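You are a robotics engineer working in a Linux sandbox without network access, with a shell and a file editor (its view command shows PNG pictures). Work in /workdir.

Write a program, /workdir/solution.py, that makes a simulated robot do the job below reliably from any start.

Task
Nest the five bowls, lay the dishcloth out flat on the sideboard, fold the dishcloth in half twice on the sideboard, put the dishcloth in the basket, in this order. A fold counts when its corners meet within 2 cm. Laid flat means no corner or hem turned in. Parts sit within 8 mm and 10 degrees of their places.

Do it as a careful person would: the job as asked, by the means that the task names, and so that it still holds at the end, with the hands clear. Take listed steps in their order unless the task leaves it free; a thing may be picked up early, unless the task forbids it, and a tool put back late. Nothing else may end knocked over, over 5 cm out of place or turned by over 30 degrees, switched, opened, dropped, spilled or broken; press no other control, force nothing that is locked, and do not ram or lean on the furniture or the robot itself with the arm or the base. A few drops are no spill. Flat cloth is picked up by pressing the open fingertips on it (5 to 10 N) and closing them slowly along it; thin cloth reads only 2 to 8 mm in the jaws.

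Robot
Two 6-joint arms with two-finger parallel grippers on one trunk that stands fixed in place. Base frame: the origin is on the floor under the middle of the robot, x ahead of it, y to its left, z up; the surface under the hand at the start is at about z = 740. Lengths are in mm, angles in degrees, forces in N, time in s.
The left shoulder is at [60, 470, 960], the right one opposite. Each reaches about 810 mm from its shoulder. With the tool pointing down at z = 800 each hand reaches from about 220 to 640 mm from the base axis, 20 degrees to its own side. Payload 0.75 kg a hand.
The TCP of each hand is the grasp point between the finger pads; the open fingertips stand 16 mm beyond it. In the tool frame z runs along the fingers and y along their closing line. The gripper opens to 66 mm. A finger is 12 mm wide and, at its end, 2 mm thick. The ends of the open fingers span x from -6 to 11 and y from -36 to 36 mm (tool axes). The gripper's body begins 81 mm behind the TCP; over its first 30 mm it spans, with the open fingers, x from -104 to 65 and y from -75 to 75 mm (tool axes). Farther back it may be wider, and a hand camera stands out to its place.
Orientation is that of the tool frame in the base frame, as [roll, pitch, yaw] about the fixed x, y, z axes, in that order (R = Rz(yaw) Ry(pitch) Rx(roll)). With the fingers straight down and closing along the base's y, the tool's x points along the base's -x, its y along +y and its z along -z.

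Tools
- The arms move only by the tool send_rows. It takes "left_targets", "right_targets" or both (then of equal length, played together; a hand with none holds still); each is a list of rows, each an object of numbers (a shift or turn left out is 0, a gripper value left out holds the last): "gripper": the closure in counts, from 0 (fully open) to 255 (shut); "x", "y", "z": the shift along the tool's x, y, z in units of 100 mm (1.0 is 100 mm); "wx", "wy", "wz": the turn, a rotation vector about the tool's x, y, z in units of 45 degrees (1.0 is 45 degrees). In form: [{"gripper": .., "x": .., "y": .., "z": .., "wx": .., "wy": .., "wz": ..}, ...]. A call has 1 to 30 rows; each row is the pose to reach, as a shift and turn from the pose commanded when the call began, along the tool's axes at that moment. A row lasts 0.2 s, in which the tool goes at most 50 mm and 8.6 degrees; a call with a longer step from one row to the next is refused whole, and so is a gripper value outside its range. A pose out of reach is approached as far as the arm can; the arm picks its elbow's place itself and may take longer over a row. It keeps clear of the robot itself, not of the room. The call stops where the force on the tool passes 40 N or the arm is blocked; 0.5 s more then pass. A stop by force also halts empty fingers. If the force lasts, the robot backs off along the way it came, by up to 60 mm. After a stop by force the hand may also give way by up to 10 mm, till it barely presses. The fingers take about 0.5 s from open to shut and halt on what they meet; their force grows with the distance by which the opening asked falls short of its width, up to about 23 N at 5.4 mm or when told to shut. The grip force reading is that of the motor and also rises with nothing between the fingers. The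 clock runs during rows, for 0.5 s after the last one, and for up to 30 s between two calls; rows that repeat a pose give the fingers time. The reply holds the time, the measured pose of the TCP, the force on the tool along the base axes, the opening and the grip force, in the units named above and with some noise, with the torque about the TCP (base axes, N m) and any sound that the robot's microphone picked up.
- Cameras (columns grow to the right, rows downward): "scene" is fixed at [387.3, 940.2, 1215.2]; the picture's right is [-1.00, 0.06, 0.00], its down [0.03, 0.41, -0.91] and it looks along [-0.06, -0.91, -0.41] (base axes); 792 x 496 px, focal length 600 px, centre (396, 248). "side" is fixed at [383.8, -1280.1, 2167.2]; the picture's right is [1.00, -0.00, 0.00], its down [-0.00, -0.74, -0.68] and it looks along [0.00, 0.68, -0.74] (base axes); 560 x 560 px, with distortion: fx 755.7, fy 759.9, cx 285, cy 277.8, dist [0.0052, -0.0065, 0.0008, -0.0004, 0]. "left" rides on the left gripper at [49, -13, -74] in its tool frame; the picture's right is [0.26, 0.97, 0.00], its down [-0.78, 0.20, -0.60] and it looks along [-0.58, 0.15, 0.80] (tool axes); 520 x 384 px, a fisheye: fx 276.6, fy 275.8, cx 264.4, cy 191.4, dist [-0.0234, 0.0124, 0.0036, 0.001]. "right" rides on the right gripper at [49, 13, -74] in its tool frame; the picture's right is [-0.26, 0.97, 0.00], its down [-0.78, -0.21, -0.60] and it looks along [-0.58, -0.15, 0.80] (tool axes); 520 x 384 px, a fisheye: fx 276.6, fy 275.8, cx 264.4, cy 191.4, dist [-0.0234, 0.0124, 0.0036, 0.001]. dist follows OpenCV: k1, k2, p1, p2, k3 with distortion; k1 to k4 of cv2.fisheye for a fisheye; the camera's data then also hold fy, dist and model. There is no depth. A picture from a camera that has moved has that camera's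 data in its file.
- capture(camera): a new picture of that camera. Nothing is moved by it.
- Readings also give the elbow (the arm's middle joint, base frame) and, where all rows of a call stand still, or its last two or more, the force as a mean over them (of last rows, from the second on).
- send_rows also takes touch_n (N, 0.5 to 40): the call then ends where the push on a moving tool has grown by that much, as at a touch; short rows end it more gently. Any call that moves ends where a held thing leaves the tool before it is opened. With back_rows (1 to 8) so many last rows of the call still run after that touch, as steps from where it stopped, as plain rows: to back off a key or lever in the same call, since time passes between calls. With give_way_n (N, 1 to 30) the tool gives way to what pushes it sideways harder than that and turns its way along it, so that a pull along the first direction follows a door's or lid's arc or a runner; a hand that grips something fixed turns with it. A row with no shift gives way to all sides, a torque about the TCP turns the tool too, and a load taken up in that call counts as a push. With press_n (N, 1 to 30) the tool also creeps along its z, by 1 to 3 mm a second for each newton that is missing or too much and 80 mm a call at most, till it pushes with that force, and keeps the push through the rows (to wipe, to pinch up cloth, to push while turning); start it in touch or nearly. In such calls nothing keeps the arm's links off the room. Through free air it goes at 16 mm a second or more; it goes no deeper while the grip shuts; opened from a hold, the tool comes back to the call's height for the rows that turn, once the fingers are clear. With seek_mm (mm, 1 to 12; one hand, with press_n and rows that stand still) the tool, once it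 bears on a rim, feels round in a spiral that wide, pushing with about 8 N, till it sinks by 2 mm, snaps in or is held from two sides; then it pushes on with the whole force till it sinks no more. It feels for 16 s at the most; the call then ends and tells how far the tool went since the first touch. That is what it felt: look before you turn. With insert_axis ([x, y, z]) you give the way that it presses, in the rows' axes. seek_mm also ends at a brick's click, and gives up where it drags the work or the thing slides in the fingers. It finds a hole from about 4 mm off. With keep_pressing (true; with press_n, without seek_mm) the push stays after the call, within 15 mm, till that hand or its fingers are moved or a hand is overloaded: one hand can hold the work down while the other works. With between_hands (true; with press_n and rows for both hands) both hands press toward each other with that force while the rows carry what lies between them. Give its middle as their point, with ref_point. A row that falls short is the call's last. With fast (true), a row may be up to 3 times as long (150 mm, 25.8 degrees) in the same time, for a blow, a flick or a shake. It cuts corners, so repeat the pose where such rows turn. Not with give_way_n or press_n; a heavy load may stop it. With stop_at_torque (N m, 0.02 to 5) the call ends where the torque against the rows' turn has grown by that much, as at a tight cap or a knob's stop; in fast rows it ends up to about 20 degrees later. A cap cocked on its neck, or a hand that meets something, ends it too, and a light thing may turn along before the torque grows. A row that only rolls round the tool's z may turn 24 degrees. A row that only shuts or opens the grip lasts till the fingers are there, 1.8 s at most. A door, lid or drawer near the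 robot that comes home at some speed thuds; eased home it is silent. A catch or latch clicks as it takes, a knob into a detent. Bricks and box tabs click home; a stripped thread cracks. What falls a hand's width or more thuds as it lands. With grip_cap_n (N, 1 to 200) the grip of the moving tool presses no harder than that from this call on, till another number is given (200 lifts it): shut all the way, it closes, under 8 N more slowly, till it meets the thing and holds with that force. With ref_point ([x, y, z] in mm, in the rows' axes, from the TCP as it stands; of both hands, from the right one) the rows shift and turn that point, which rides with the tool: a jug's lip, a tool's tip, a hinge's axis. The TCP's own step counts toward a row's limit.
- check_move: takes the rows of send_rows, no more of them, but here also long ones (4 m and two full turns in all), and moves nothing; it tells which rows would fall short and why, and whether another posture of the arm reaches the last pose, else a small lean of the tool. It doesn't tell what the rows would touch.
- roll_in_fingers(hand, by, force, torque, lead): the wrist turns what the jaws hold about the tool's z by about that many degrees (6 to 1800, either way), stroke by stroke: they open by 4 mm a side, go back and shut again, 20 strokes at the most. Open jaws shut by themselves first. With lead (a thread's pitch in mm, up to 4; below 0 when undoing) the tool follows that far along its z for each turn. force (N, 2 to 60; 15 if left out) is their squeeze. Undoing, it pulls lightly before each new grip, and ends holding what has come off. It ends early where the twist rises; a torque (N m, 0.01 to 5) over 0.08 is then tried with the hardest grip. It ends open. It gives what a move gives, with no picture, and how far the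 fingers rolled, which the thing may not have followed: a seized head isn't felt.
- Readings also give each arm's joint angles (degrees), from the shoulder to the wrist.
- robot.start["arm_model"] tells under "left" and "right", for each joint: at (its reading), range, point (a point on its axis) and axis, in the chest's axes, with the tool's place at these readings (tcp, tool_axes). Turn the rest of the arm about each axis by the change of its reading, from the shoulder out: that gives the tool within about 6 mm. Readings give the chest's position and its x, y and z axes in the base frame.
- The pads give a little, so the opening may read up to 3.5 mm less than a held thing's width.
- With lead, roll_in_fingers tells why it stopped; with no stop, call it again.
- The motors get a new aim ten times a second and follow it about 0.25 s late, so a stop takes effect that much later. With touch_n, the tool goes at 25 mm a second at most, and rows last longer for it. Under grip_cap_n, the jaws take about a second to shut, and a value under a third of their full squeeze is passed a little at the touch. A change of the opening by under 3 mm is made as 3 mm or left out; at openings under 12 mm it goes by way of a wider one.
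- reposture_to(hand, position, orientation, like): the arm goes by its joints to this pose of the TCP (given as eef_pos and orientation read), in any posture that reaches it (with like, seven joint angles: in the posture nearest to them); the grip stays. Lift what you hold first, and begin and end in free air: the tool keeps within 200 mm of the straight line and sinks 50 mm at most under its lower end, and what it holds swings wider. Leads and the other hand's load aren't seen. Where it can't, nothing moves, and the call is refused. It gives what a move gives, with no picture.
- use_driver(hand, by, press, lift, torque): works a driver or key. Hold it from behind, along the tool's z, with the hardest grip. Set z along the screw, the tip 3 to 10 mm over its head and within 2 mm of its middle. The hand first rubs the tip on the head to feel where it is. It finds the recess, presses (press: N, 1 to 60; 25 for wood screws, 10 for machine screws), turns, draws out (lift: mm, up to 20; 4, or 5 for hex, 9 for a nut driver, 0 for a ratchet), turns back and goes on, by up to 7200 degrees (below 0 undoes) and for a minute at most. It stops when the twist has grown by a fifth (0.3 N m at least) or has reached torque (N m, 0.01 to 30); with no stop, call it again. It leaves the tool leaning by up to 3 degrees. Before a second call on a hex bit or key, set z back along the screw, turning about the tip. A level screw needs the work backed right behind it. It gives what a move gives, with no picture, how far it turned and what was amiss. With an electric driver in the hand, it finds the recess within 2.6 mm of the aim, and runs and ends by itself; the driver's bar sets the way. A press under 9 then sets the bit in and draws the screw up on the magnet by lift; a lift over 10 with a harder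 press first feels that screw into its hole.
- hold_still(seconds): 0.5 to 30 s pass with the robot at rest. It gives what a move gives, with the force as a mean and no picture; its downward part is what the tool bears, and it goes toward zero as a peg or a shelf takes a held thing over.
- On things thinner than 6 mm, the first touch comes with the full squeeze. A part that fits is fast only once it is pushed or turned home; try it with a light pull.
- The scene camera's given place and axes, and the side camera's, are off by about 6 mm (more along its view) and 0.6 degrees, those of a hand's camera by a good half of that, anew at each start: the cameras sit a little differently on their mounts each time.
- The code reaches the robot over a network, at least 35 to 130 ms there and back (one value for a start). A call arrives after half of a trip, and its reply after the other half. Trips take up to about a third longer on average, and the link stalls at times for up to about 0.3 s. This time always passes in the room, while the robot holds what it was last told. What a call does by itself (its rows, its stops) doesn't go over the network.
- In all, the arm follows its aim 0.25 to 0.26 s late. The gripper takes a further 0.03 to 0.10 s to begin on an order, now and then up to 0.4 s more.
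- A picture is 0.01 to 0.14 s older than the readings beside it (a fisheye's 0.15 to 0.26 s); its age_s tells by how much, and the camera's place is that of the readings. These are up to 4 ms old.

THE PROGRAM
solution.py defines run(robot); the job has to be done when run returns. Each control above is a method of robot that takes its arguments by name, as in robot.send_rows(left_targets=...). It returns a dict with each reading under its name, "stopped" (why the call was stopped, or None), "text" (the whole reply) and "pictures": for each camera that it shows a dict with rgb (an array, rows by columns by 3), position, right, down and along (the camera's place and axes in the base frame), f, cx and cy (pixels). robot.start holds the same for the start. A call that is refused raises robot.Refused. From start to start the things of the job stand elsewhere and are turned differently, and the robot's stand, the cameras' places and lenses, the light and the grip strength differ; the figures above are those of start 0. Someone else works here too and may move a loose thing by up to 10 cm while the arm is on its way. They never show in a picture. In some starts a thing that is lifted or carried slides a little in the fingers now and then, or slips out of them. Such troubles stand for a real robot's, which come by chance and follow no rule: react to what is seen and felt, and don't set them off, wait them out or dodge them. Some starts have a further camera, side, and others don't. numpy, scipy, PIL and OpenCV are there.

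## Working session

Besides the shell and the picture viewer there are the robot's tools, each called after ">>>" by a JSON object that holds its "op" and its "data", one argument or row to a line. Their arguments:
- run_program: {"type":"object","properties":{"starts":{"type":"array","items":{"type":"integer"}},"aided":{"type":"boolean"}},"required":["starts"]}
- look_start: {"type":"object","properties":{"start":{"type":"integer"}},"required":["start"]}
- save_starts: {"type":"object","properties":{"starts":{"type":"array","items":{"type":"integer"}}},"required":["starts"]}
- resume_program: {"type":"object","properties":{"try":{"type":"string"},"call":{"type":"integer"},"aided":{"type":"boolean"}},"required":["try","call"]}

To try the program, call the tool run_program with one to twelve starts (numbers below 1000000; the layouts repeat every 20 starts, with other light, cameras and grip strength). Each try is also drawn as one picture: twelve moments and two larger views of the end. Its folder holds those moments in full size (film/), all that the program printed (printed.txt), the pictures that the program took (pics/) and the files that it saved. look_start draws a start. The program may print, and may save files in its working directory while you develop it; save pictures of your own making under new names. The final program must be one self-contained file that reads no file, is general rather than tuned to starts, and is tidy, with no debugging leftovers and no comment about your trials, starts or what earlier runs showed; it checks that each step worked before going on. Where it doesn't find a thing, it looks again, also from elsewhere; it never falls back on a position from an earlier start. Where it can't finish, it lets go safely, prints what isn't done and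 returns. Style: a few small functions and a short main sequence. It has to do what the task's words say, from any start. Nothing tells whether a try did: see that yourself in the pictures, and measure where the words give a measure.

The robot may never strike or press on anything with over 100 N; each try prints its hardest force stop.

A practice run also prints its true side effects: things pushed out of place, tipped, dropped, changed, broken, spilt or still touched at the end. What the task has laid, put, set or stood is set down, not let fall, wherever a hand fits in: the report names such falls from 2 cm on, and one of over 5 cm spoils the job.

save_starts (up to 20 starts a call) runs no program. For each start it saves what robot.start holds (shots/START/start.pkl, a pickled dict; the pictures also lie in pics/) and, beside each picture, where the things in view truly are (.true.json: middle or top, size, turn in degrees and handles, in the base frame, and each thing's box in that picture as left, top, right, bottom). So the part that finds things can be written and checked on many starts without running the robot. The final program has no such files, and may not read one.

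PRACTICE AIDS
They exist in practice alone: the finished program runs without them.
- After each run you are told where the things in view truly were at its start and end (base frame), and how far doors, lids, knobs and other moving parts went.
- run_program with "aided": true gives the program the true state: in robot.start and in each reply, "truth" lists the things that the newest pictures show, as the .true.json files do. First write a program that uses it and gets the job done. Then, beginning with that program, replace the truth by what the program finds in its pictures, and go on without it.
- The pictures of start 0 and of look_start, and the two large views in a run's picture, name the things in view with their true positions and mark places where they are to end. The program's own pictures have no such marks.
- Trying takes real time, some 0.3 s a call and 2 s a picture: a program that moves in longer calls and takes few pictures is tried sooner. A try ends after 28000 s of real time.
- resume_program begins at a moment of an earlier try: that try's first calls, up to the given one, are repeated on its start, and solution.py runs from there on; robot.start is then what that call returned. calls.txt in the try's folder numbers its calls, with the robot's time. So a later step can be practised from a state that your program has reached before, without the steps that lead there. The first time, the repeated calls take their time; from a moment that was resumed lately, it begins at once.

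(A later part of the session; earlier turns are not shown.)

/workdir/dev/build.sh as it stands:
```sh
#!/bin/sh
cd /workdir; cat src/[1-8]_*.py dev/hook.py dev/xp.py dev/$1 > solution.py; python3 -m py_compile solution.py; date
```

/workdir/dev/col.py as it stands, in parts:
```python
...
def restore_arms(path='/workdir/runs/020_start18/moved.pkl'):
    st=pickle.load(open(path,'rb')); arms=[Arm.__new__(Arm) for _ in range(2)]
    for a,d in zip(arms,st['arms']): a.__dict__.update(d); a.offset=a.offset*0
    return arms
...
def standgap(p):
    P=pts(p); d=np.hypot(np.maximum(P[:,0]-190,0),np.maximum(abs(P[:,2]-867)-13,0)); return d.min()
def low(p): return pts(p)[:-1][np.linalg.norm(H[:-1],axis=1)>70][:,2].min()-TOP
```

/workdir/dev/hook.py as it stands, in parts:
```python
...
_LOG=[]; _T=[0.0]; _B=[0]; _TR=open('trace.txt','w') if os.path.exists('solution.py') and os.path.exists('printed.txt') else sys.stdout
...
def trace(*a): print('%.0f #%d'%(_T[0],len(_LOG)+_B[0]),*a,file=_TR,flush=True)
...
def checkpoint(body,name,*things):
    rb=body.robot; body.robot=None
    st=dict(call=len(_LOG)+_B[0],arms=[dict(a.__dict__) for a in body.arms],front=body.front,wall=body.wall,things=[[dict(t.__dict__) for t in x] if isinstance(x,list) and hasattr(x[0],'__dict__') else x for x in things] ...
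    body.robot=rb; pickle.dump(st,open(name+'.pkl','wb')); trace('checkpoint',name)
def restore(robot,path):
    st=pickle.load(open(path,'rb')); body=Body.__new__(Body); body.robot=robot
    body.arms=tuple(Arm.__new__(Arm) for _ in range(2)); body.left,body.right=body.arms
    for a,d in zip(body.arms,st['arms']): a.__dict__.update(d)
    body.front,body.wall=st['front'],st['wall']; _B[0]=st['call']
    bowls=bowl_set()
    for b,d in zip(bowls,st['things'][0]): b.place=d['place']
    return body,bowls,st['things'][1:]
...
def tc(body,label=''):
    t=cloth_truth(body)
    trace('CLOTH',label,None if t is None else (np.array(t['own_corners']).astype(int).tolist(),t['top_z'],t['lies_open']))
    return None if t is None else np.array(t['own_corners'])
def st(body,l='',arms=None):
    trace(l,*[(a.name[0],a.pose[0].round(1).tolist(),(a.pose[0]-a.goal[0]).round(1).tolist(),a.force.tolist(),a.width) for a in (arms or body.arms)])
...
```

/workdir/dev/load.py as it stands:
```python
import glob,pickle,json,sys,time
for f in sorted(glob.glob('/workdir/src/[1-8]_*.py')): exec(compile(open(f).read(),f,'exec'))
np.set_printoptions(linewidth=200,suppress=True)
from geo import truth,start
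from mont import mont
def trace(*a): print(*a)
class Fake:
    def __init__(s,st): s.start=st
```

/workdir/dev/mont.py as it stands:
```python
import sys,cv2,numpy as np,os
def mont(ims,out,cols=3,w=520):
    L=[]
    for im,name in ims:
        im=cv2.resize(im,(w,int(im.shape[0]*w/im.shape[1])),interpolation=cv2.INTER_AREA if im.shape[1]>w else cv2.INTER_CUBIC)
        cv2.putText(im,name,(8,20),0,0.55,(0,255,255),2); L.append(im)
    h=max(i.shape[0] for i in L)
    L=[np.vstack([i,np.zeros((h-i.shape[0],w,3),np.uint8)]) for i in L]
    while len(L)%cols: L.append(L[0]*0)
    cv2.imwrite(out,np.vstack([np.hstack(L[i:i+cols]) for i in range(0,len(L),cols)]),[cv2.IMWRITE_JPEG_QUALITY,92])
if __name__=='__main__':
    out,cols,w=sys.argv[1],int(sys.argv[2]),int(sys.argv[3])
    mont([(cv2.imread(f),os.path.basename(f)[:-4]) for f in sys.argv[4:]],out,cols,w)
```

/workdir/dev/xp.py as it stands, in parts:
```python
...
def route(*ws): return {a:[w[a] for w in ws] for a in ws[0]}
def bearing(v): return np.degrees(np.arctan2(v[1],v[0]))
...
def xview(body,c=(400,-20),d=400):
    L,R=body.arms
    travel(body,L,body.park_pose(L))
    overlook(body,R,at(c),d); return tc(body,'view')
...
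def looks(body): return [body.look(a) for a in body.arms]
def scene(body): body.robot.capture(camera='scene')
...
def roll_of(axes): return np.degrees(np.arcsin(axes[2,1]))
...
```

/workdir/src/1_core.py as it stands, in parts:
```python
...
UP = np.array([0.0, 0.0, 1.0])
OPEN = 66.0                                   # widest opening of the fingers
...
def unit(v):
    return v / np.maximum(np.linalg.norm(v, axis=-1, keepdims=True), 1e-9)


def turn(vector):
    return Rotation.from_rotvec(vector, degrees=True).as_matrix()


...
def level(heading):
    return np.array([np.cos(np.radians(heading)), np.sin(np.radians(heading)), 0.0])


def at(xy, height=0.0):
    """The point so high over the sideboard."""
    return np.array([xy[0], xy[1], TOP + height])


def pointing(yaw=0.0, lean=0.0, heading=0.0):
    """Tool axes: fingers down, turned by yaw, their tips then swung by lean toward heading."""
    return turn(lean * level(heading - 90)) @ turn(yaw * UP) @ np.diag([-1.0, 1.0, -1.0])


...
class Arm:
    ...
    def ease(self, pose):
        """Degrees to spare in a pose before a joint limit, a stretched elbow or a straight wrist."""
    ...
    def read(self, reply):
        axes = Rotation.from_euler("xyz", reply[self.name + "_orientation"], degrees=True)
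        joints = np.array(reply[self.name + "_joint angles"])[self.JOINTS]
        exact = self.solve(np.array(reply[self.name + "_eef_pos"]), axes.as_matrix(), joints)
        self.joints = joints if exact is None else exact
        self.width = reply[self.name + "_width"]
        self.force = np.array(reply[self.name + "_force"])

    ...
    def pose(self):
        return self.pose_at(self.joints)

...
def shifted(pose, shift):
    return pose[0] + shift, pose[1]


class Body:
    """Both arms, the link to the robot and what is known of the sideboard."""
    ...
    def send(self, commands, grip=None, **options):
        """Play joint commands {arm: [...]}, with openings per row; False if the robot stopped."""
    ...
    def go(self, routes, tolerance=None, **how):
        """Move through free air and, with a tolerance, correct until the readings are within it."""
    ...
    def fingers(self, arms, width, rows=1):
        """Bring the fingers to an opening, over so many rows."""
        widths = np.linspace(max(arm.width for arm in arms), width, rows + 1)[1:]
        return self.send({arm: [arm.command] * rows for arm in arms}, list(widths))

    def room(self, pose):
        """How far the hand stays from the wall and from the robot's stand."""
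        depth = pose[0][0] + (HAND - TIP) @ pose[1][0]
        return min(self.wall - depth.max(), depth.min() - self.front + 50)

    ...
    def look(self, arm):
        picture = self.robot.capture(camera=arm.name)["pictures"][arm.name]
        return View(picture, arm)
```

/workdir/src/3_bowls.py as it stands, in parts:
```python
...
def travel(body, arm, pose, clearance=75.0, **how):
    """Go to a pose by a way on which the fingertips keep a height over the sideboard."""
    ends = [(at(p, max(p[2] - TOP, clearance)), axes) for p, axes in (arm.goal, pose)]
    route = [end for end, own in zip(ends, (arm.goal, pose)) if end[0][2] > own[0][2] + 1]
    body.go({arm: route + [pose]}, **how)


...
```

View /workdir/v/a.png

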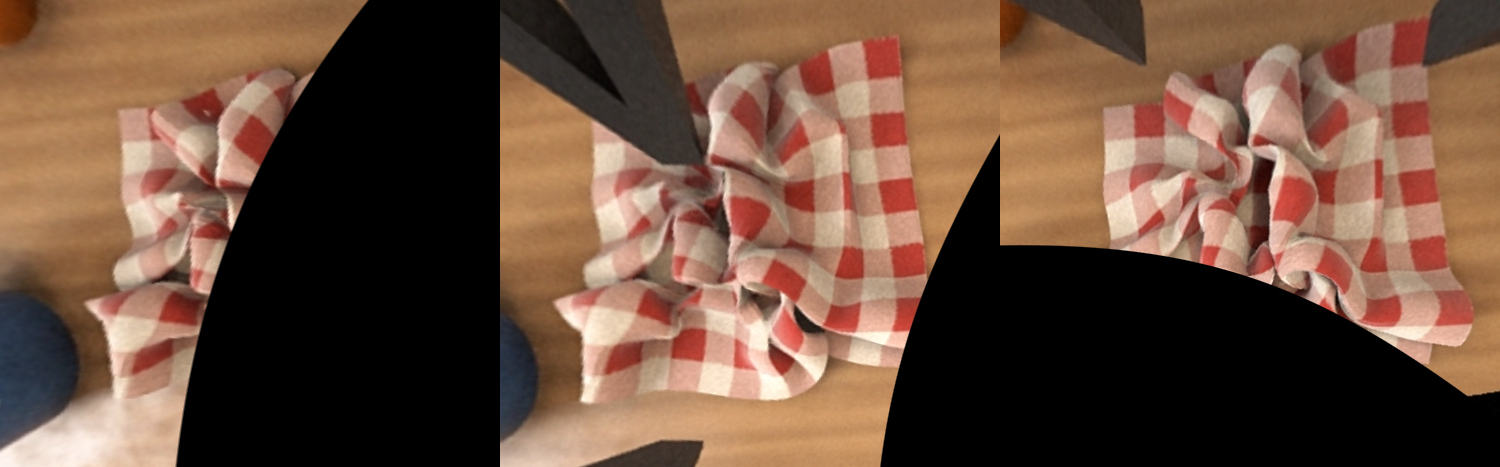

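```bash
cd /workdir && cat > dev/xq.py <<'E'
def stand(body,a,P,force=7):
    body.go({a:[shifted(P,12*UP)]},speed=80,tolerance=1.2)
    body.go({a:[shifted(P,3*UP)]},speed=40,rest=0)
    goal=shifted(P,1*UP)
    for k in range(4):
        body.go({a:[goal]},press=force,rest=1)
        e=roll_of(a.pose[1])-roll_of(P[1]); M=np.array(_LOG[-1][2][a.name+'_moment'])@a.pose[1]
        if abs(e)<0.3: break
        goal=goal[0],turn(-e*unit(np.cross(goal[1][:,1],UP)))@goal[1]
    trace('stand',a.name[0],k,(a.pose[0]-P[0]).round(1),a.force,'roll',e.round(2),'M',M.round(2))
    a.command=a.joints+0.4*(a.command-a.joints)
def shut(body,a,step=7):
    for k in range(4):
        ws=list(np.arange(a.width-step,12,-step))+[0]
        if body.send({a:[a.command]*len(ws)},ws): break
    st(body,'shut',[a])
def beak(body,a,tip,out,lean=15,depth=21,width=OPEN,flip=False,film=False):
    P=at(tip)-level(out)*depth+UP*5.5*abs(np.sin(np.radians(lean))),pointing(out+180*flip,lean,out)
    travel(body,a,shifted(P,50*UP),clearance=50,width=width)
    stand(body,a,P)
    if film: body.look(a)
    shut(body,a)
    if film: body.look(a)
    return P
def rel(body,T,idx):
    trace('REL',[((T[i]-a.pose[0])).round().tolist() for a,i in zip(body.arms,idx)])
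def flat2(body,Y=60):
    L,R=arms=body.arms
    travel(body,R,(at((400,-200),150),pointing(0))); travel(body,L,(at((400,200),150),pointing(0)))
    for a,i in ((R,2),(L,3)):
        body.look(a); T=tc(body); P=beak(body,a,T[i],45*a.side,20,19,58,film=True); tc(body,'shut')
        body.go({a:[shifted(P,30*UP)]},speed=50)
    def both(x,h,w=150,yaw=45,lean=25,heading=None): return {a:(at((x,Y+a.side*w),h),pointing(yaw*a.side,lean,(yaw if heading is None else heading)*a.side)) for a in arms}
    body.go(route(both(450,290,130,heading=-20,lean=20),both(300,280,heading=0,lean=15)),speed=110,rest=6); T=tc(body,'hang'); rel(body,T,(3,2)); looks(body); scene(body)
    trace('GRIPS',[[np.linalg.norm(T[i]-a.pose[0]).round() for i in (0,1)] for a in arms])
    body.go(route(both(305,255,heading=0,lean=15),both(415,140,heading=0,lean=15),both(510,28,heading=0),both(535,10,heading=0)),speed=80); st(body,'laid'); T=tc(body,'laid'); rel(body,T,(3,2)); looks(body)
    body.fingers(arms,44,3)
    body.go(route(both(530,60,heading=0)),speed=60,width=44); T=tc(body,'released'); body.fingers(arms,OPEN); looks(body)
    return T
E
cat > dev/m15.py <<'E'
def main(robot):
    body,bowls,_=restore(robot,'/workdir/runs/011_start18/slid.pkl')
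    flat2(body)
    xview(body,(420,40),430)
    checkpoint(body,'flat',bowls)
E
sed -i 's#dev/xp.py dev/\$1#dev/xp.py dev/xq.py dev/$1#' dev/build.sh; cat dev/col.py; cat > dev/c3.py <<'E'
from col import *
L,R=body.arms
for Y in (0,60):
  for x,y,h,yaw,lean,hd in [(500,47,0,45,20,45),(505,-118,0,45,20,45),(450,130,290,45,20,-20),(300,150,280,45,15,0),(535,150,10,45,25,0),(535,165,0,45,20,45),(520,165,0,45,10,45)]:
    print(Y,x,y,h,[(round(a.ease(P)),round(body.room(P))) for a in (L,R) for P in [(at((x,Y+a.side*y),h),pointing(yaw*a.side,lean,hd*a.side))]])
E
cd dev && python3 c3.py
```

```text
from load import *
import pickle, itertools
from scipy.spatial import cKDTree
def restore_arms(path='/workdir/runs/020_start18/moved.pkl'):
    st=pickle.load(open(path,'rb')); arms=[Arm.__new__(Arm) for _ in range(2)]
    for a,d in zip(arms,st['arms']): a.__dict__.update(d); a.offset=a.offset*0
    return arms
def box(x,y,z,s=12):
    g=[np.linspace(a,b,max(2,int(abs(b-a)/s)+1)) for a,b in (x,y,z)]
    P=np.array(list(itertools.product(*g))); on=sum(((P[:,i]==g[i][0])|(P[:,i]==g[i][-1])) for i in range(3))>0
    return P[on]
def handpts(w=4):
    P=[box((-37,37),(-75,75),(-65,-105)),box((-106,-37),(-24,24),(-92,-140)),box((37,67),(-28,28),(-60,-100))]
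    P.append(np.array([(40*np.cos(t),40*np.sin(t),z) for t in np.arange(0,6.28,.35) for z in range(-105,-230,-12)]))
    for z in range(16,-60,-8):
        k=(16-z)/70; P.append(box((-2-15*k,10+20*k),(-w/2-2-28*k,w/2+2+28*k),(z,z-.1)))
    return np.vstack(P)-TIP
H=handpts()
def pts(pose,w=None): return pose[0]+(H if w is None else handpts(w)-0)@pose[1].T
def gap(p,q): return cKDTree(pts(p)).query(pts(q))[0].min()
def standgap(p):
    P=pts(p); d=np.hypot(np.maximum(P[:,0]-190,0),np.maximum(abs(P[:,2]-867)-13,0)); return d.min()
def low(p): return pts(p)[:-1][np.linalg.norm(H[:-1],axis=1)>70][:,2].min()-TOPTraceback (most recent call last):
  File "/workdir/dev/c3.py", line 2, in <module>
    L,R=body.arms
        ^^^^
NameError: name 'body' is not defined. Did you mean: 'Body'?
```

```bash
cd /workdir/dev && cat >> col.py <<'E'

body=Body.__new__(Body); body.arms=tuple(restore_arms()); body.left,body.right=body.arms; body.front,body.wall=250.7,642.6
E
python3 c3.py
```

```text
0 500 47 0 [(-90, 79), (-90, 79)]
0 505 -118 0 [(-90, 74), (-90, 74)]
0 450 130 290 [(43, 125), (43, 125)]
0 300 150 280 [(46, -11), (46, -11)]
0 535 150 10 [(21, 68), (21, 68)]
0 535 165 0 [(10, 44), (10, 44)]
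0 520 165 0 [(13, 43), (13, 43)]
60 500 47 0 [(7, 79), (-90, 79)]
60 505 -118 0 [(-90, 74), (-90, 74)]
60 450 130 290 [(54, 125), (26, 125)]
60 300 150 280 [(49, -11), (42, -11)]
60 535 150 10 [(18, 68), (13, 68)]
60 535 165 0 [(17, 44), (-2, 44)]
60 520 165 0 [(19, 43), (3, 43)]
```

```bash
cd /workdir && python3 - <<'E'
s=open('dev/xq.py').read()
s=s.replace("def flat2(body,Y=60):",'''def draw(body,a,tip,out,to,force=6):
    p=at(tip,2)-level(out)*24; b=bearing(p-a.points[0])
    for lean in (0,10,20,30,35):
        P=p+UP*5.5*np.sin(np.radians(lean)),pointing(b,lean,b)
        if a.ease(P)>14: break
    travel(body,a,shifted(P,45*UP),clearance=50,width=12)
    body.go({a:[shifted(P,14*UP)]},speed=80,tolerance=1.5)
    body.go({a:[shifted(P,2*UP)]},speed=40,rest=0); body.go({a:[P]},press=force); st(body,'draw',[a]); tc(body,'pressed')
    Q=shifted(P,at(to)-at(tip)); body.go({a:[Q]},press=force,speed=40,rest=2); st(body,'drawn',[a])
    body.go({a:[shifted(Q,60*UP)]},speed=60); body.fingers([a],OPEN); body.look(a); return tc(body,'drawn')
def flat2(body,Y=30):''')
s=s.replace("""    for a,i in ((R,2),(L,3)):
        body.look(a); T=tc(body); P=beak(body,a,T[i],45*a.side,20,19,58,film=True)""","""    for a,i in ((R,2),(L,3)):
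        body.look(a); T=tc(body); draw(body,a,T[i],45*a.side,(500,150*a.side))
    for a,i in ((R,2),(L,3)):
        body.look(a); T=tc(body); P=beak(body,a,T[i],45*a.side,15,20,62,film=True)""")
s=s.replace("both(300,280,heading=0,lean=15)","both(315,280,heading=0,lean=15)").replace("both(305,255,heading=0,lean=15)","both(315,255,heading=0,lean=15)")
open('dev/xq.py','w').write(s)
E
sh dev/build.sh m15.py
```

```text
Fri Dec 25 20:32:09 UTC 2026
```

>>> {"op": "resume_program", "data": {
  "try": "011_start18",
  "call": 127,
  "aided": true
}}

```text
start 18: the program ran to its end; ended at 290 s after 66 calls; force stops 0; side effects: none; picture: runs/029_start18/film.png
truly, at the start (base frame, mm): blue prep bowl middle [361.0, 168.0, 765.0], turned -100.0 degrees; green prep bowl middle [542.0, 362.0, 763.0], turned -95.0 degrees; yellow prep bowl middle [396.0, 384.0, 761.0], turned -90.0 degrees; orange prep bowl middle [585.0, 124.0, 759.0], turned -90.0 degrees; red prep bowl middle [557.0, 233.0, 757.0], turned -62.0 degrees; dishcloth middle [417.0, -27.0, 753.0], its own corners [[337.0, 77.0, 741.0], [332.0, -116.0, 741.0], [520.0, -131.0, 751.0], [513.0, 61.0, 741.0]], 40% lying open; sideboard top [448.0, -30.0, 740.0], turned 90.0 degrees; cloth basket top [440.0, -355.0, 744.0], turned -90.0 degrees; basket middle [440.0, -355.0, 762.0], turned -90.0 degrees
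truly, at the end (base frame, mm): blue prep bowl middle [361.0, 317.0, 765.0], turned -99.0 degrees; green prep bowl middle [361.0, 319.0, 767.0], turned -89.0 degrees; yellow prep bowl middle [359.0, 320.0, 769.0], turned -88.0 degrees; orange prep bowl middle [357.0, 318.0, 771.0], turned -164.0 degrees; red prep bowl middle [358.0, 317.0, 773.0], turned -56.0 degrees; dishcloth middle [425.0, 32.0, 744.0], its own corners [[316.0, 223.0, 742.0], [286.0, -136.0, 741.0], [543.0, -134.0, 762.0], [545.0, 185.0, 741.0]], 87% lying open; sideboard top [448.0, -30.0, 740.0], turned 90.0 degrees; cloth basket top [440.0, -355.0, 744.0], turned -90.0 degrees
```

```bash
cd /workdir && cut -c1-200 runs/029_start18/trace.txt; python3 dev/mont.py v/a.jpg 4 400 $(ls runs/029_start18/pics/*.png | tail -18)
```

```text
191 #130 CLOTH  ([[337, 77, 741], [332, -116, 741], [520, -131, 751], [513, 61, 741]], 788.0, 0.4)
196 #134 draw ('r', [502.3, -114.7, 744.6], [-0.7, -0.7, 1.6], [2.0, 2.0, 18.8], 11.5)
196 #134 CLOTH pressed ([[337, 77, 741], [332, -116, 741], [522, -131, 744], [513, 61, 741]], 788.0, 0.4)
198 #135 drawn ('r', [483.1, -131.1, 744.8], [0.0, 1.9, 1.9], [7.4, 7.3, 5.6], 11.6)
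201 #138 CLOTH drawn ([[337, 77, 741], [331, -116, 741], [507, -150, 741], [513, 61, 741]], 788.0, 0.41)
201 #139 CLOTH  ([[337, 77, 741], [331, -116, 741], [507, -150, 741], [513, 61, 741]], 788.0, 0.41)
209 #145 draw ('l', [496.5, 44.4, 746.7], [0.5, 0.4, 1.5], [-3.6, 3.5, 12.2], 11.8)
209 #145 CLOTH pressed ([[337, 77, 741], [331, -116, 741], [507, -150, 741], [513, 60, 741]], 788.0, 0.41)
213 #146 drawn ('l', [483.0, 131.8, 746.7], [-0.1, -1.2, 1.5], [4.4, -4.3, 2.2], 11.8)
216 #149 CLOTH drawn ([[304, 82, 741], [332, -116, 741], [507, -152, 741], [495, 158, 741]], 788.0, 0.58)
216 #150 CLOTH  ([[304, 82, 741], [332, -116, 741], [507, -152, 741], [495, 158, 741]], 788.0, 0.58)
228 #159 stand r 0 [-0.1 -0.1  3.5] [-7.4 -7.2 14.5] roll 0.27 M [-0.61  0.12  0.08]
236 #161 shut ('r', [493.1, -137.1, 744.9], [0.2, 0.8, 2.5], [-2.9, -2.1, 15.2], 3.1)
236 #162 CLOTH shut ([[304, 82, 741], [332, -116, 741], [501, -153, 758], [495, 158, 741]], 788.0, 0.58)
238 #164 CLOTH  ([[304, 82, 741], [331, -116, 741], [497, -154, 774], [495, 158, 741]], 787.0, 0.58)
251 #174 stand l 1 [ 0.5 -1.1  3.3] [-8.   8.  14.6] roll 0.15 M [ 0.49 -0.   -0.08]
260 #176 shut ('l', [482.6, 140.8, 744.4], [1.8, -3.0, 2.0], [-1.5, 1.5, 12.4], 3.0)
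260 #177 CLOTH shut ([[299, 83, 741], [331, -116, 741], [499, -153, 781], [491, 147, 743]], 787.0, 0.52)
267 #179 CLOTH hang ([[319, 209, 786], [281, -143, 786], [321, -138, 1028], [324, 182, 1019]], 1033.0, 0.21)
267 #179 REL [[9.0, 5.0, -2.0], [9.0, -17.0, 12.0]]
267 #182 GRIPS [[np.float64(238.0), np.float64(399.0)], [np.float64(402.0), np.float64(233.0)]]
274 #183 laid ('l', [532.6, 177.9, 749.6], [-2.4, -2.1, -0.4], [-7.5, 4.7, 1.8], 2.8) ('r', [531.1, -118.1, 749.1], [-3.9, 1.9, -0.9], [-7.2, -5.0, 3.3], 3.0)
274 #183 CLOTH laid ([[316, 223, 742], [286, -136, 741], [539, -136, 760], [541, 182, 748]], 768.0, 0.85)
274 #183 REL [[8.0, 4.0, -2.0], [8.0, -18.0, 11.0]]
282 #187 CLOTH released ([[316, 223, 742], [286, -136, 741], [543, -134, 762], [545, 185, 741]], 767.0, 0.87)
289 #193 CLOTH view ([[316, 223, 742], [286, -136, 741], [543, -134, 762], [545, 185, 741]], 767.0, 0.87)
289 #193 checkpoint flat
```

View /workdir/v/a.jpg

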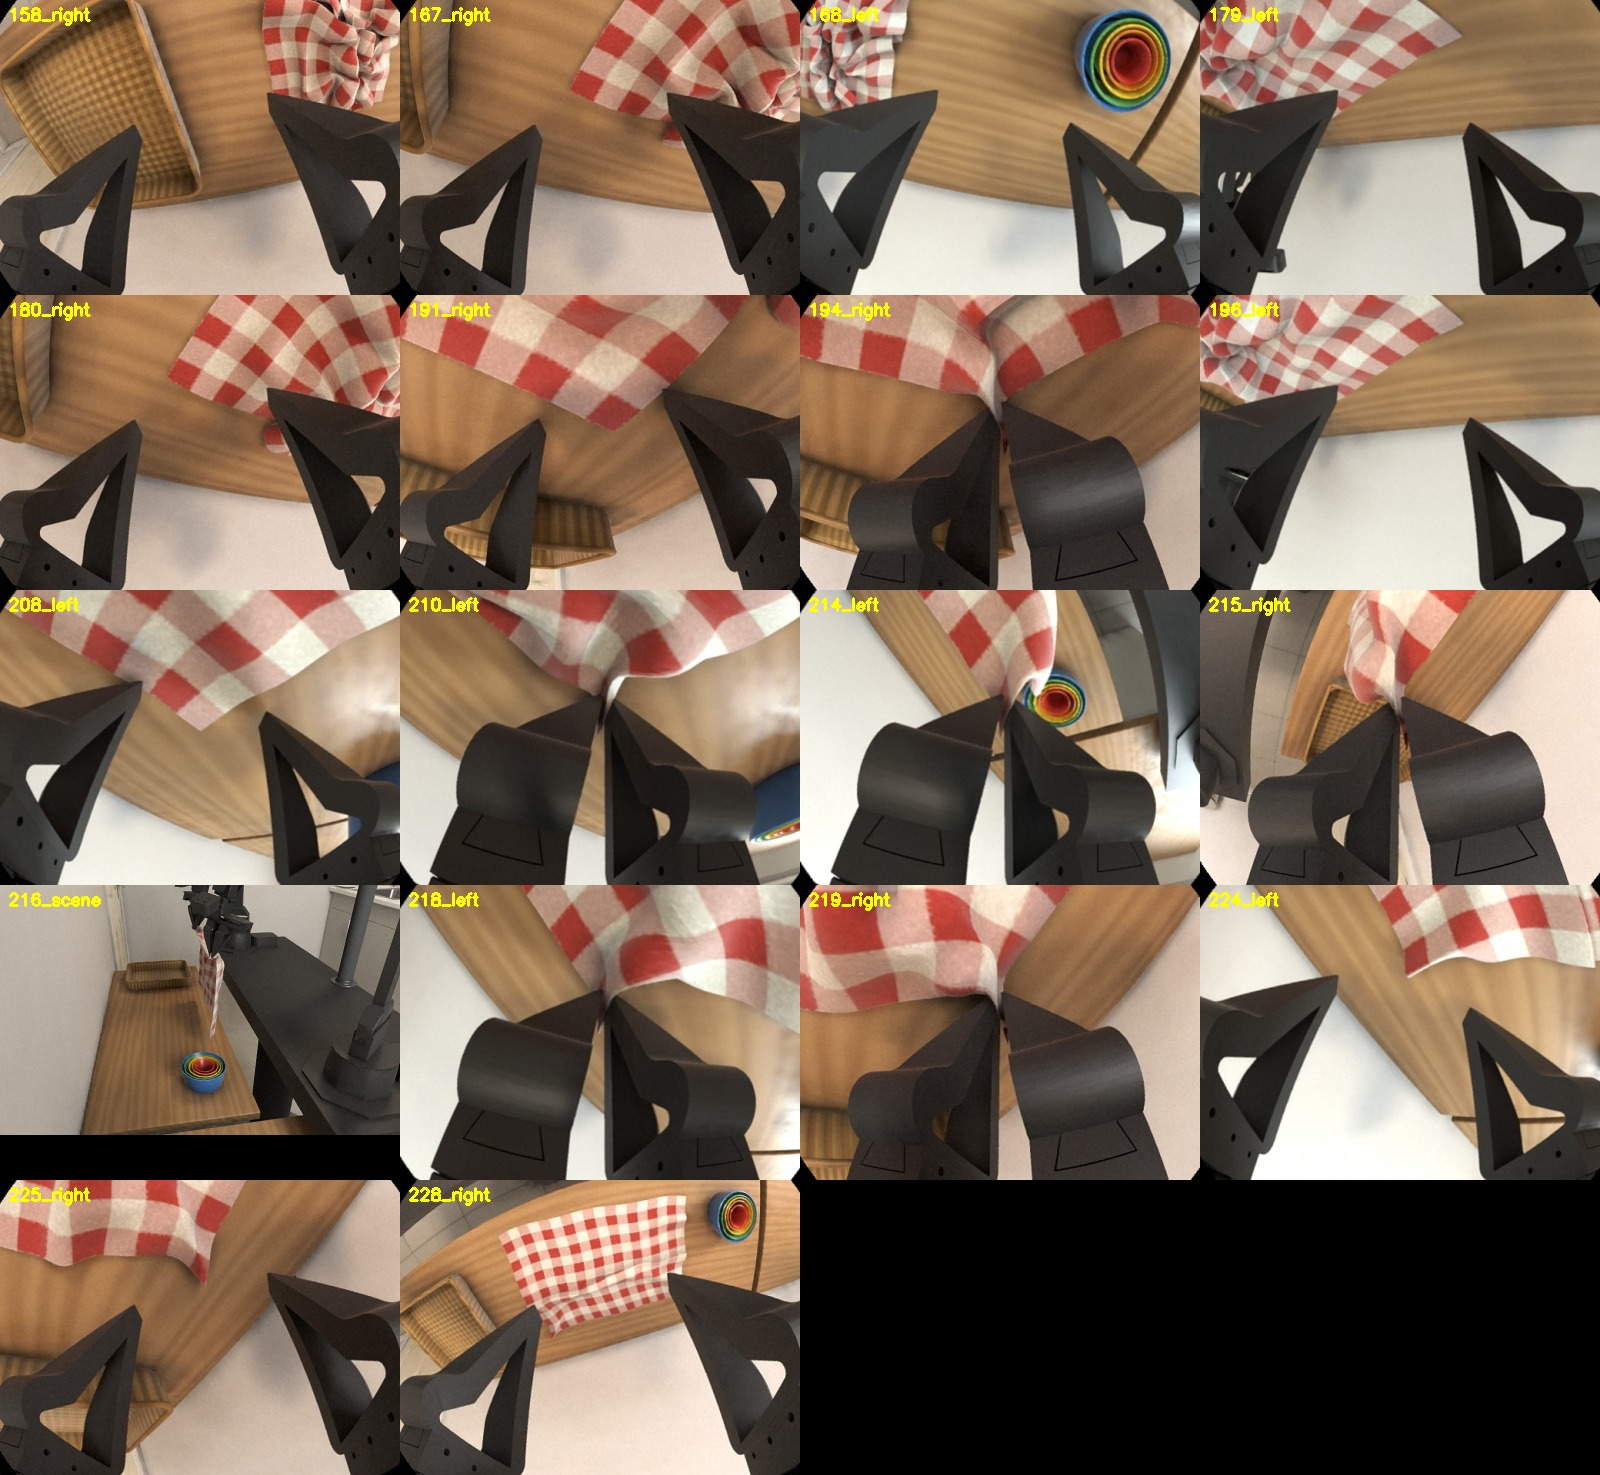

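```bash
cd /workdir
cat > dev/c3.py <<'E'
from col import *
L,R=body.arms
for Y in (30,):
  for x,y,h,yaw,lean,hd in [(486,136,0,-135,15,45),(450,130,290,-135,20,-20),(280,155,250,-135,15,0),(280,155,250,-135,0,0),(545,160,10,-135,25,0),(545,165,0,-135,15,45),(525,165,0,-135,15,45),(500,160,260,-135,25,0),(290,160,135,-135,10,0),(290,160,135,-120,20,0),(480,160,10,-120,15,30)]:
    print(Y,x,y,h,[(round(a.ease(P)),round(body.room(P)),round(standgap(P)),round(low(P))) for a in (L,R) for P in [(at((x,Y+a.side*y),h),pointing(yaw*a.side,lean,hd*a.side))]])
E
cd dev && python3 c3.py
```

```text
30 486 136 0 [(18, 96, 176, 57), (9, 96, 176, 57)]
30 450 130 290 [(49, 109, 252, 337), (35, 109, 252, 337)]
30 280 155 250 [(53, -52, 137, 303), (50, -52, 137, 303)]
30 280 155 250 [(43, -15, 138, 314), (40, -15, 138, 314)]
30 545 160 10 [(21, 62, 204, 49), (17, 62, 204, 49)]
30 545 165 0 [(13, 37, 235, 57), (3, 37, 235, 57)]
30 525 165 0 [(16, 57, 215, 57), (7, 57, 215, 57)]
30 500 160 260 [(49, 107, 252, 299), (37, 107, 252, 299)]
30 290 160 135 [(39, -31, 61, 192), (44, -31, 61, 192)]
30 290 160 135 [(34, -41, 42, 182), (39, -41, 42, 182)]
30 480 160 10 [(25, 101, 180, 64), (18, 101, 180, 64)]
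```

```bash
cd /workdir && python3 - <<'E'
s=open('dev/xq.py').read()
i=s.index('def flat2')
s=s[:i]+'''def flat2(body,Y=10):
    L,R=arms=body.arms
    travel(body,R,(at((400,-200),150),pointing(0))); travel(body,L,(at((400,200),150),pointing(0)))
    for a,i in ((R,2),(L,3)):
        body.look(a); T=tc(body); draw(body,a,T[i],45*a.side,(500,140*a.side))
    checkpoint(body,'drawn',BOWLS)
    for a,i in ((R,2),(L,3)):
        T=tc(body); P=beak(body,a,T[i],45*a.side,15,23,66,flip=True,film=True); tc(body,'shut')
        body.go({a:[shifted(P,30*UP)]},speed=50)
    def both(x,h,w=157,yaw=-130,lean=20): return {a:(at((x,Y+a.side*w),h),pointing(yaw*a.side,lean,0)) for a in arms}
    body.go(route(both(430,270,135),both(275,262,lean=5)),speed=110,rest=6); T=tc(body,'hang'); rel(body,T,(3,2)); looks(body)
    body.go(route(both(272,235,lean=5),both(400,130,lean=10),both(505,30),both(540,12)),speed=80); st(body,'laid'); T=tc(body,'laid'); rel(body,T,(3,2)); looks(body)
    body.fingers(arms,44,3)
    body.go(route(both(535,60)),speed=60,width=44); T=tc(body,'released'); body.fingers(arms,OPEN); looks(body)
    for a,i,j in ((R,2,3),(L,3,2)):
        T=tc(body); tip=T[i].copy(); draw(body,a,tip,45*a.side,(552,Y+182*a.side))
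    return T
def fold1b(body,Y=70,w=160):
    L,R=arms=body.arms
    for a,i in ((R,2),(L,3)):
        T=tc(body); P=beak(body,a,T[i],45*a.side,12,23,66,flip=True,film=True); tc(body,'shut')
        body.go({a:[shifted(P,20*UP),shifted(P,np.array([-8,-12*a.side,25]))]},speed=50)
    F=[Y,0]; W={a:w for a in arms}
    def both(x,h,lean=20,yaw=-130):
        spin=turn(F[1]*UP)
        return {a:(at((460,F[0]),h)+spin@np.array([x-460,a.side*W[a],0]),pointing(F[1]+yaw*a.side,lean,0)) for a in arms}
    body.go(route(both(500,265,25)),speed=110,rest=8); T=tc(body,'hang'); rel(body,T,(3,2)); looks(body)
    body.go(route(both(495,238,25),both(430,212),both(295,128,10),both(320,120,15)),speed=70); T=tc(body,'apex'); looks(body); scene(body)
    def aims(T): return {a:at(T[j],8)-(T[i]-a.pose[0])*[1,1,0] for a,i,j in ((L,3,0),(R,2,1))}
    def back(A,d,h): return {a:(A[a]+np.array([-d,0,h]),pointing(-130*a.side,20,0)) for a in arms}
    A=aims(T); body.go(route(back(A,80,95),back(A,42,62),back(A,15,30)),speed=60,tolerance=1.5); T=tc(body,'low'); looks(body)
    A=aims(T); body.go(route(back(A,0,2)),speed=40,tolerance=1.5); st(body,'laid'); T=tc(body,'laid'); rel(body,T,(3,2)); looks(body)
    body.fingers(arms,30,3)
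    body.go(route(back(A,0,60)),speed=60); body.fingers(arms,OPEN); T=tc(body,'released'); looks(body)
    return T
'''
open('dev/xq.py','w').write(s)
E
cat > dev/m15.py <<'E'
def main(robot):
    global BOWLS
    body,BOWLS,_=restore(robot,'/workdir/runs/011_start18/slid.pkl')
    flat2(body)
    checkpoint(body,'flat',BOWLS)
    fold1b(body)
    xview(body,(420,70),400)
    checkpoint(body,'fold1',BOWLS)
E
sh dev/build.sh m15.py
```

```text
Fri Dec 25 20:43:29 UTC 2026
```

>>> {"op": "resume_program", "data": {
  "try": "011_start18",
  "call": 127,
  "aided": true
}}

```text
start 18: the program ran to its end; ended at 367 s after 120 calls; force stops 1, the hardest at 40 N; side effects: prep blue is still touched; dish cloth is still touched; picture: runs/030_start18/film.png
truly, at the start (base frame, mm): blue prep bowl middle [361.0, 168.0, 765.0], turned -100.0 degrees; green prep bowl middle [542.0, 362.0, 763.0], turned -95.0 degrees; yellow prep bowl middle [396.0, 384.0, 761.0], turned -90.0 degrees; orange prep bowl middle [585.0, 124.0, 759.0], turned -90.0 degrees; red prep bowl middle [557.0, 233.0, 757.0], turned -62.0 degrees; dishcloth middle [417.0, -27.0, 753.0], its own corners [[337.0, 77.0, 741.0], [332.0, -116.0, 741.0], [520.0, -131.0, 751.0], [513.0, 61.0, 741.0]], 40% lying open; sideboard top [448.0, -30.0, 740.0], turned 90.0 degrees; cloth basket top [440.0, -355.0, 744.0], turned -90.0 degrees; basket middle [440.0, -355.0, 762.0], turned -90.0 degrees
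truly, at the end (base frame, mm): blue prep bowl middle [360.0, 352.0, 765.0], turned -84.0 degrees; green prep bowl middle [360.0, 351.0, 767.0], turned -75.0 degrees; yellow prep bowl middle [358.0, 351.0, 769.0], turned -74.0 degrees; orange prep bowl middle [356.0, 350.0, 771.0], turned -150.0 degrees; red prep bowl middle [358.0, 349.0, 773.0], turned -43.0 degrees; dishcloth middle [355.0, 136.0, 748.0], its own corners [[397.0, 312.0, 741.0], [393.0, -46.0, 741.0], [425.0, -13.0, 742.0], [394.0, 291.0, 758.0]], 43% lying open; sideboard top [448.0, -30.0, 740.0], turned 90.0 degrees; cloth basket top [440.0, -355.0, 744.0], turned -90.0 degrees; basket middle [440.0, -355.0, 762.0], turned -90.0 degrees
0,tolerance=1.5); st(body,'laid'); T=tc(body,'laid'); rel(body,T,(3,2)); looks(body)
               ~~~~~~~^^^^^^^^^^^^^^^^^^^^^^^^^^^^^^^^^^^^^^^^^^^
  File "solution.py", line 243, in go
    raise Unfinished("an arm met something on its way")
<run_path>.Unfinished: an arm met something on its way
```

```bash
cd /workdir && grep -v -e ' draw ' -e 'drawn (.[lr]' -e pressed runs/030_start18/trace.txt | cut -c1-170 | tail -n +6; python3 dev/mont.py v/a.jpg 5 320 $(ls runs/030_start18/pics/*.png | tail -28)
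```

```text
215 #149 CLOTH  ([[309, 82, 741], [331, -116, 741], [510, -145, 741], [495, 148, 741]], 788.0, 0.55)
223 #153 stand r 0 [0.2 0.9 3.6] [-4.6 -4.3 15.6] roll -0.19 M [ 0.38 -0.07  0.07]
231 #155 shut ('r', [496.0, -126.5, 745.2], [2.2, 2.3, 2.7], [4.4, 3.5, 16.9], 3.5)
231 #156 CLOTH shut ([[309, 82, 741], [331, -117, 741], [511, -145, 742], [495, 148, 741]], 789.0, 0.53)
233 #157 CLOTH  ([[309, 82, 741], [331, -117, 741], [506, -147, 758], [495, 148, 741]], 789.0, 0.53)
241 #162 stand l 1 [ 0.6 -1.6  3.2] [-8.5  8.5 16.3] roll 0.17 M [-0.58 -0.02 -0.08]
250 #164 shut ('l', [480.6, 128.3, 744.6], [1.8, -3.5, 2.2], [-2.9, 3.4, 15.7], 5.6)
250 #165 CLOTH shut ([[303, 82, 741], [331, -117, 741], [507, -147, 762], [491, 139, 742]], 792.0, 0.52)
257 #167 CLOTH hang ([[258, 196, 782], [286, -157, 784], [285, -160, 993], [281, 166, 997]], 1021.0, 0.17)
257 #167 REL [[11.0, 7.0, -7.0], [14.0, -19.0, -6.0]]
263 #170 laid ('l', [533.4, 156.8, 746.0], [-6.6, -10.2, -6.0], [-7.9, 0.1, 2.1], 2.4) ('r', [534.0, -137.9, 747.7], [-6.0, 9.1, -4.3], [-7.0, -0.9, 2.7], 3.2)
263 #170 CLOTH laid ([[288, 201, 742], [295, -160, 741], [549, -157, 744], [545, 164, 742]], 765.0, 0.88)
263 #170 REL [[12.0, 7.0, -4.0], [15.0, -19.0, -4.0]]
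267 #174 CLOTH released ([[285, 201, 742], [294, -160, 741], [545, -156, 741], [552, 168, 742]], 764.0, 0.91)
268 #177 CLOTH  ([[285, 201, 742], [294, -160, 741], [545, -156, 741], [552, 168, 742]], 764.0, 0.91)
285 #190 CLOTH drawn ([[285, 201, 742], [294, -160, 741], [557, -148, 741], [552, 168, 742]], 762.0, 0.91)
285 #190 CLOTH  ([[285, 201, 742], [294, -160, 741], [557, -148, 741], [552, 168, 742]], 762.0, 0.91)
302 #203 CLOTH drawn ([[278, 202, 741], [293, -156, 741], [567, -143, 742], [529, 191, 741]], 755.0, 0.98)
302 #203 checkpoint flat
302 #203 CLOTH  ([[278, 202, 741], [293, -156, 741], [567, -143, 742], [529, 191, 741]], 755.0, 0.98)
315 #212 stand r 0 [ 2.  -0.6  2.7] [-15.6 -11.2  16.6] roll 0.18 M [ 0.57 -0.08  0.01]
317 #214 !! send_rows stops so far: 1, the hardest at 40 N | stopped in row 6 (right hand): the force on the tool passed its limit at 40 N (the readings are from after th
323 #215 !! send_rows stops so far: 1, the hardest at 40 N
323 #215 shut ('r', [553.2, -126.1, 746.9], [0.2, 0.0, 0.2], [-3.4, -3.0, 0.6], 2.8)
323 #216 CLOTH shut ([[279, 202, 741], [302, -158, 741], [561, -140, 741], [532, 188, 741]], 760.0, 0.95)
325 #217 !! send_rows stops so far: 1, the hardest at 40 N
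325 #217 CLOTH  ([[278, 202, 742], [306, -159, 741], [555, -127, 769], [532, 188, 741]], 783.0, 0.94)
329 #218 !! send_rows stops so far: 1, the hardest at 40 N
330 #219 !! send_rows stops so far: 1, the hardest at 40 N
331 #220 !! send_rows stops so far: 1, the hardest at 40 N
332 #221 !! send_rows stops so far: 1, the hardest at 40 N
333 #222 !! send_rows stops so far: 1, the hardest at 40 N
334 #223 !! send_rows stops so far: 1, the hardest at 40 N
335 #224 !! send_rows stops so far: 1, the hardest at 40 N
336 #225 !! send_rows stops so far: 1, the hardest at 40 N
337 #226 !! send_rows stops so far: 1, the hardest at 40 N
337 #226 stand l 0 [-0.6  0.3  2.9] [-2.8  1.6 23. ] roll 0.07 M [ 0.27 -0.04 -0.01]
339 #228 !! send_rows stops so far: 1, the hardest at 40 N | stopped in row 2 (left hand): the held thing left the tool; the commanded pose is now the measured one
344 #229 !! send_rows stops so far: 1, the hardest at 40 N
344 #229 shut ('l', [516.1, 170.2, 745.3], [0.0, -1.5, 0.7], [-2.8, 1.7, 2.8], 3.4)
344 #230 CLOTH shut ([[308, 219, 742], [304, -142, 741], [555, -125, 772], [519, 184, 756]], 785.0, 0.84)
345 #231 !! send_rows stops so far: 1, the hardest at 40 N
350 #232 !! send_rows stops so far: 1, the hardest at 40 N
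350 #232 CLOTH hang ([[500, 264, 808], [466, -72, 780], [502, -93, 1019], [492, 230, 1033]], 1047.0, 0.2)
350 #232 REL [[-1.0, 15.0, 8.0], [11.0, -13.0, -2.0]]
355 #235 !! send_rows stops so far: 1, the hardest at 40 N
355 #235 CLOTH apex ([[388, 265, 746], [408, -68, 741], [331, -89, 872], [322, 234, 886]], 898.0, 0.41)
359 #239 !! send_rows stops so far: 1, the hardest at 40 N
360 #240 !! send_rows stops so far: 1, the hardest at 40 N
361 #241 !! send_rows stops so far: 1, the hardest at 40 N
362 #242 !! send_rows stops so far: 1, the hardest at 40 N
363 #243 !! send_rows stops so far: 1, the hardest at 40 N
364 #244 !! send_rows stops so far: 1, the hardest at 40 N
364 #244 CLOTH low ([[388, 272, 746], [398, -62, 741], [387, -66, 775], [372, 264, 787]], 799.0, 0.39)
367 #247 !! send_rows stops so far: 1, the hardest at 40 N | stopped in row 6 (right hand): the held thing left the tool; the commanded pose is now the measured one
367 #247 Traceback (most recent call last):
  File "solution.py", line 808, in run
    try: main(Tap(robot))
         ~~~~^^^^^^^^^^^^
  File "solution.py", line 1072, in main
    fold1b(body)
    ~~~~~~^^^^^^
  File "solution.py", line 1063, in fold1b
    A=aims(T); body.go(route(back(A,0,2)),speed=40,tolerance=1.5); st(body,'laid'); T=tc(body,'laid'); rel(body,T,(3,2)); looks(body)
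               ~~~~~~~^^^^^^^^^^^^^^^^^^^^^^^^^^^^^^^^^^^^^^^^^^^
  File "solution.py", line 243, in go
    raise Unfinished("an arm met something on its way")
<run_path>.Unfinished: an arm met something on its way
```

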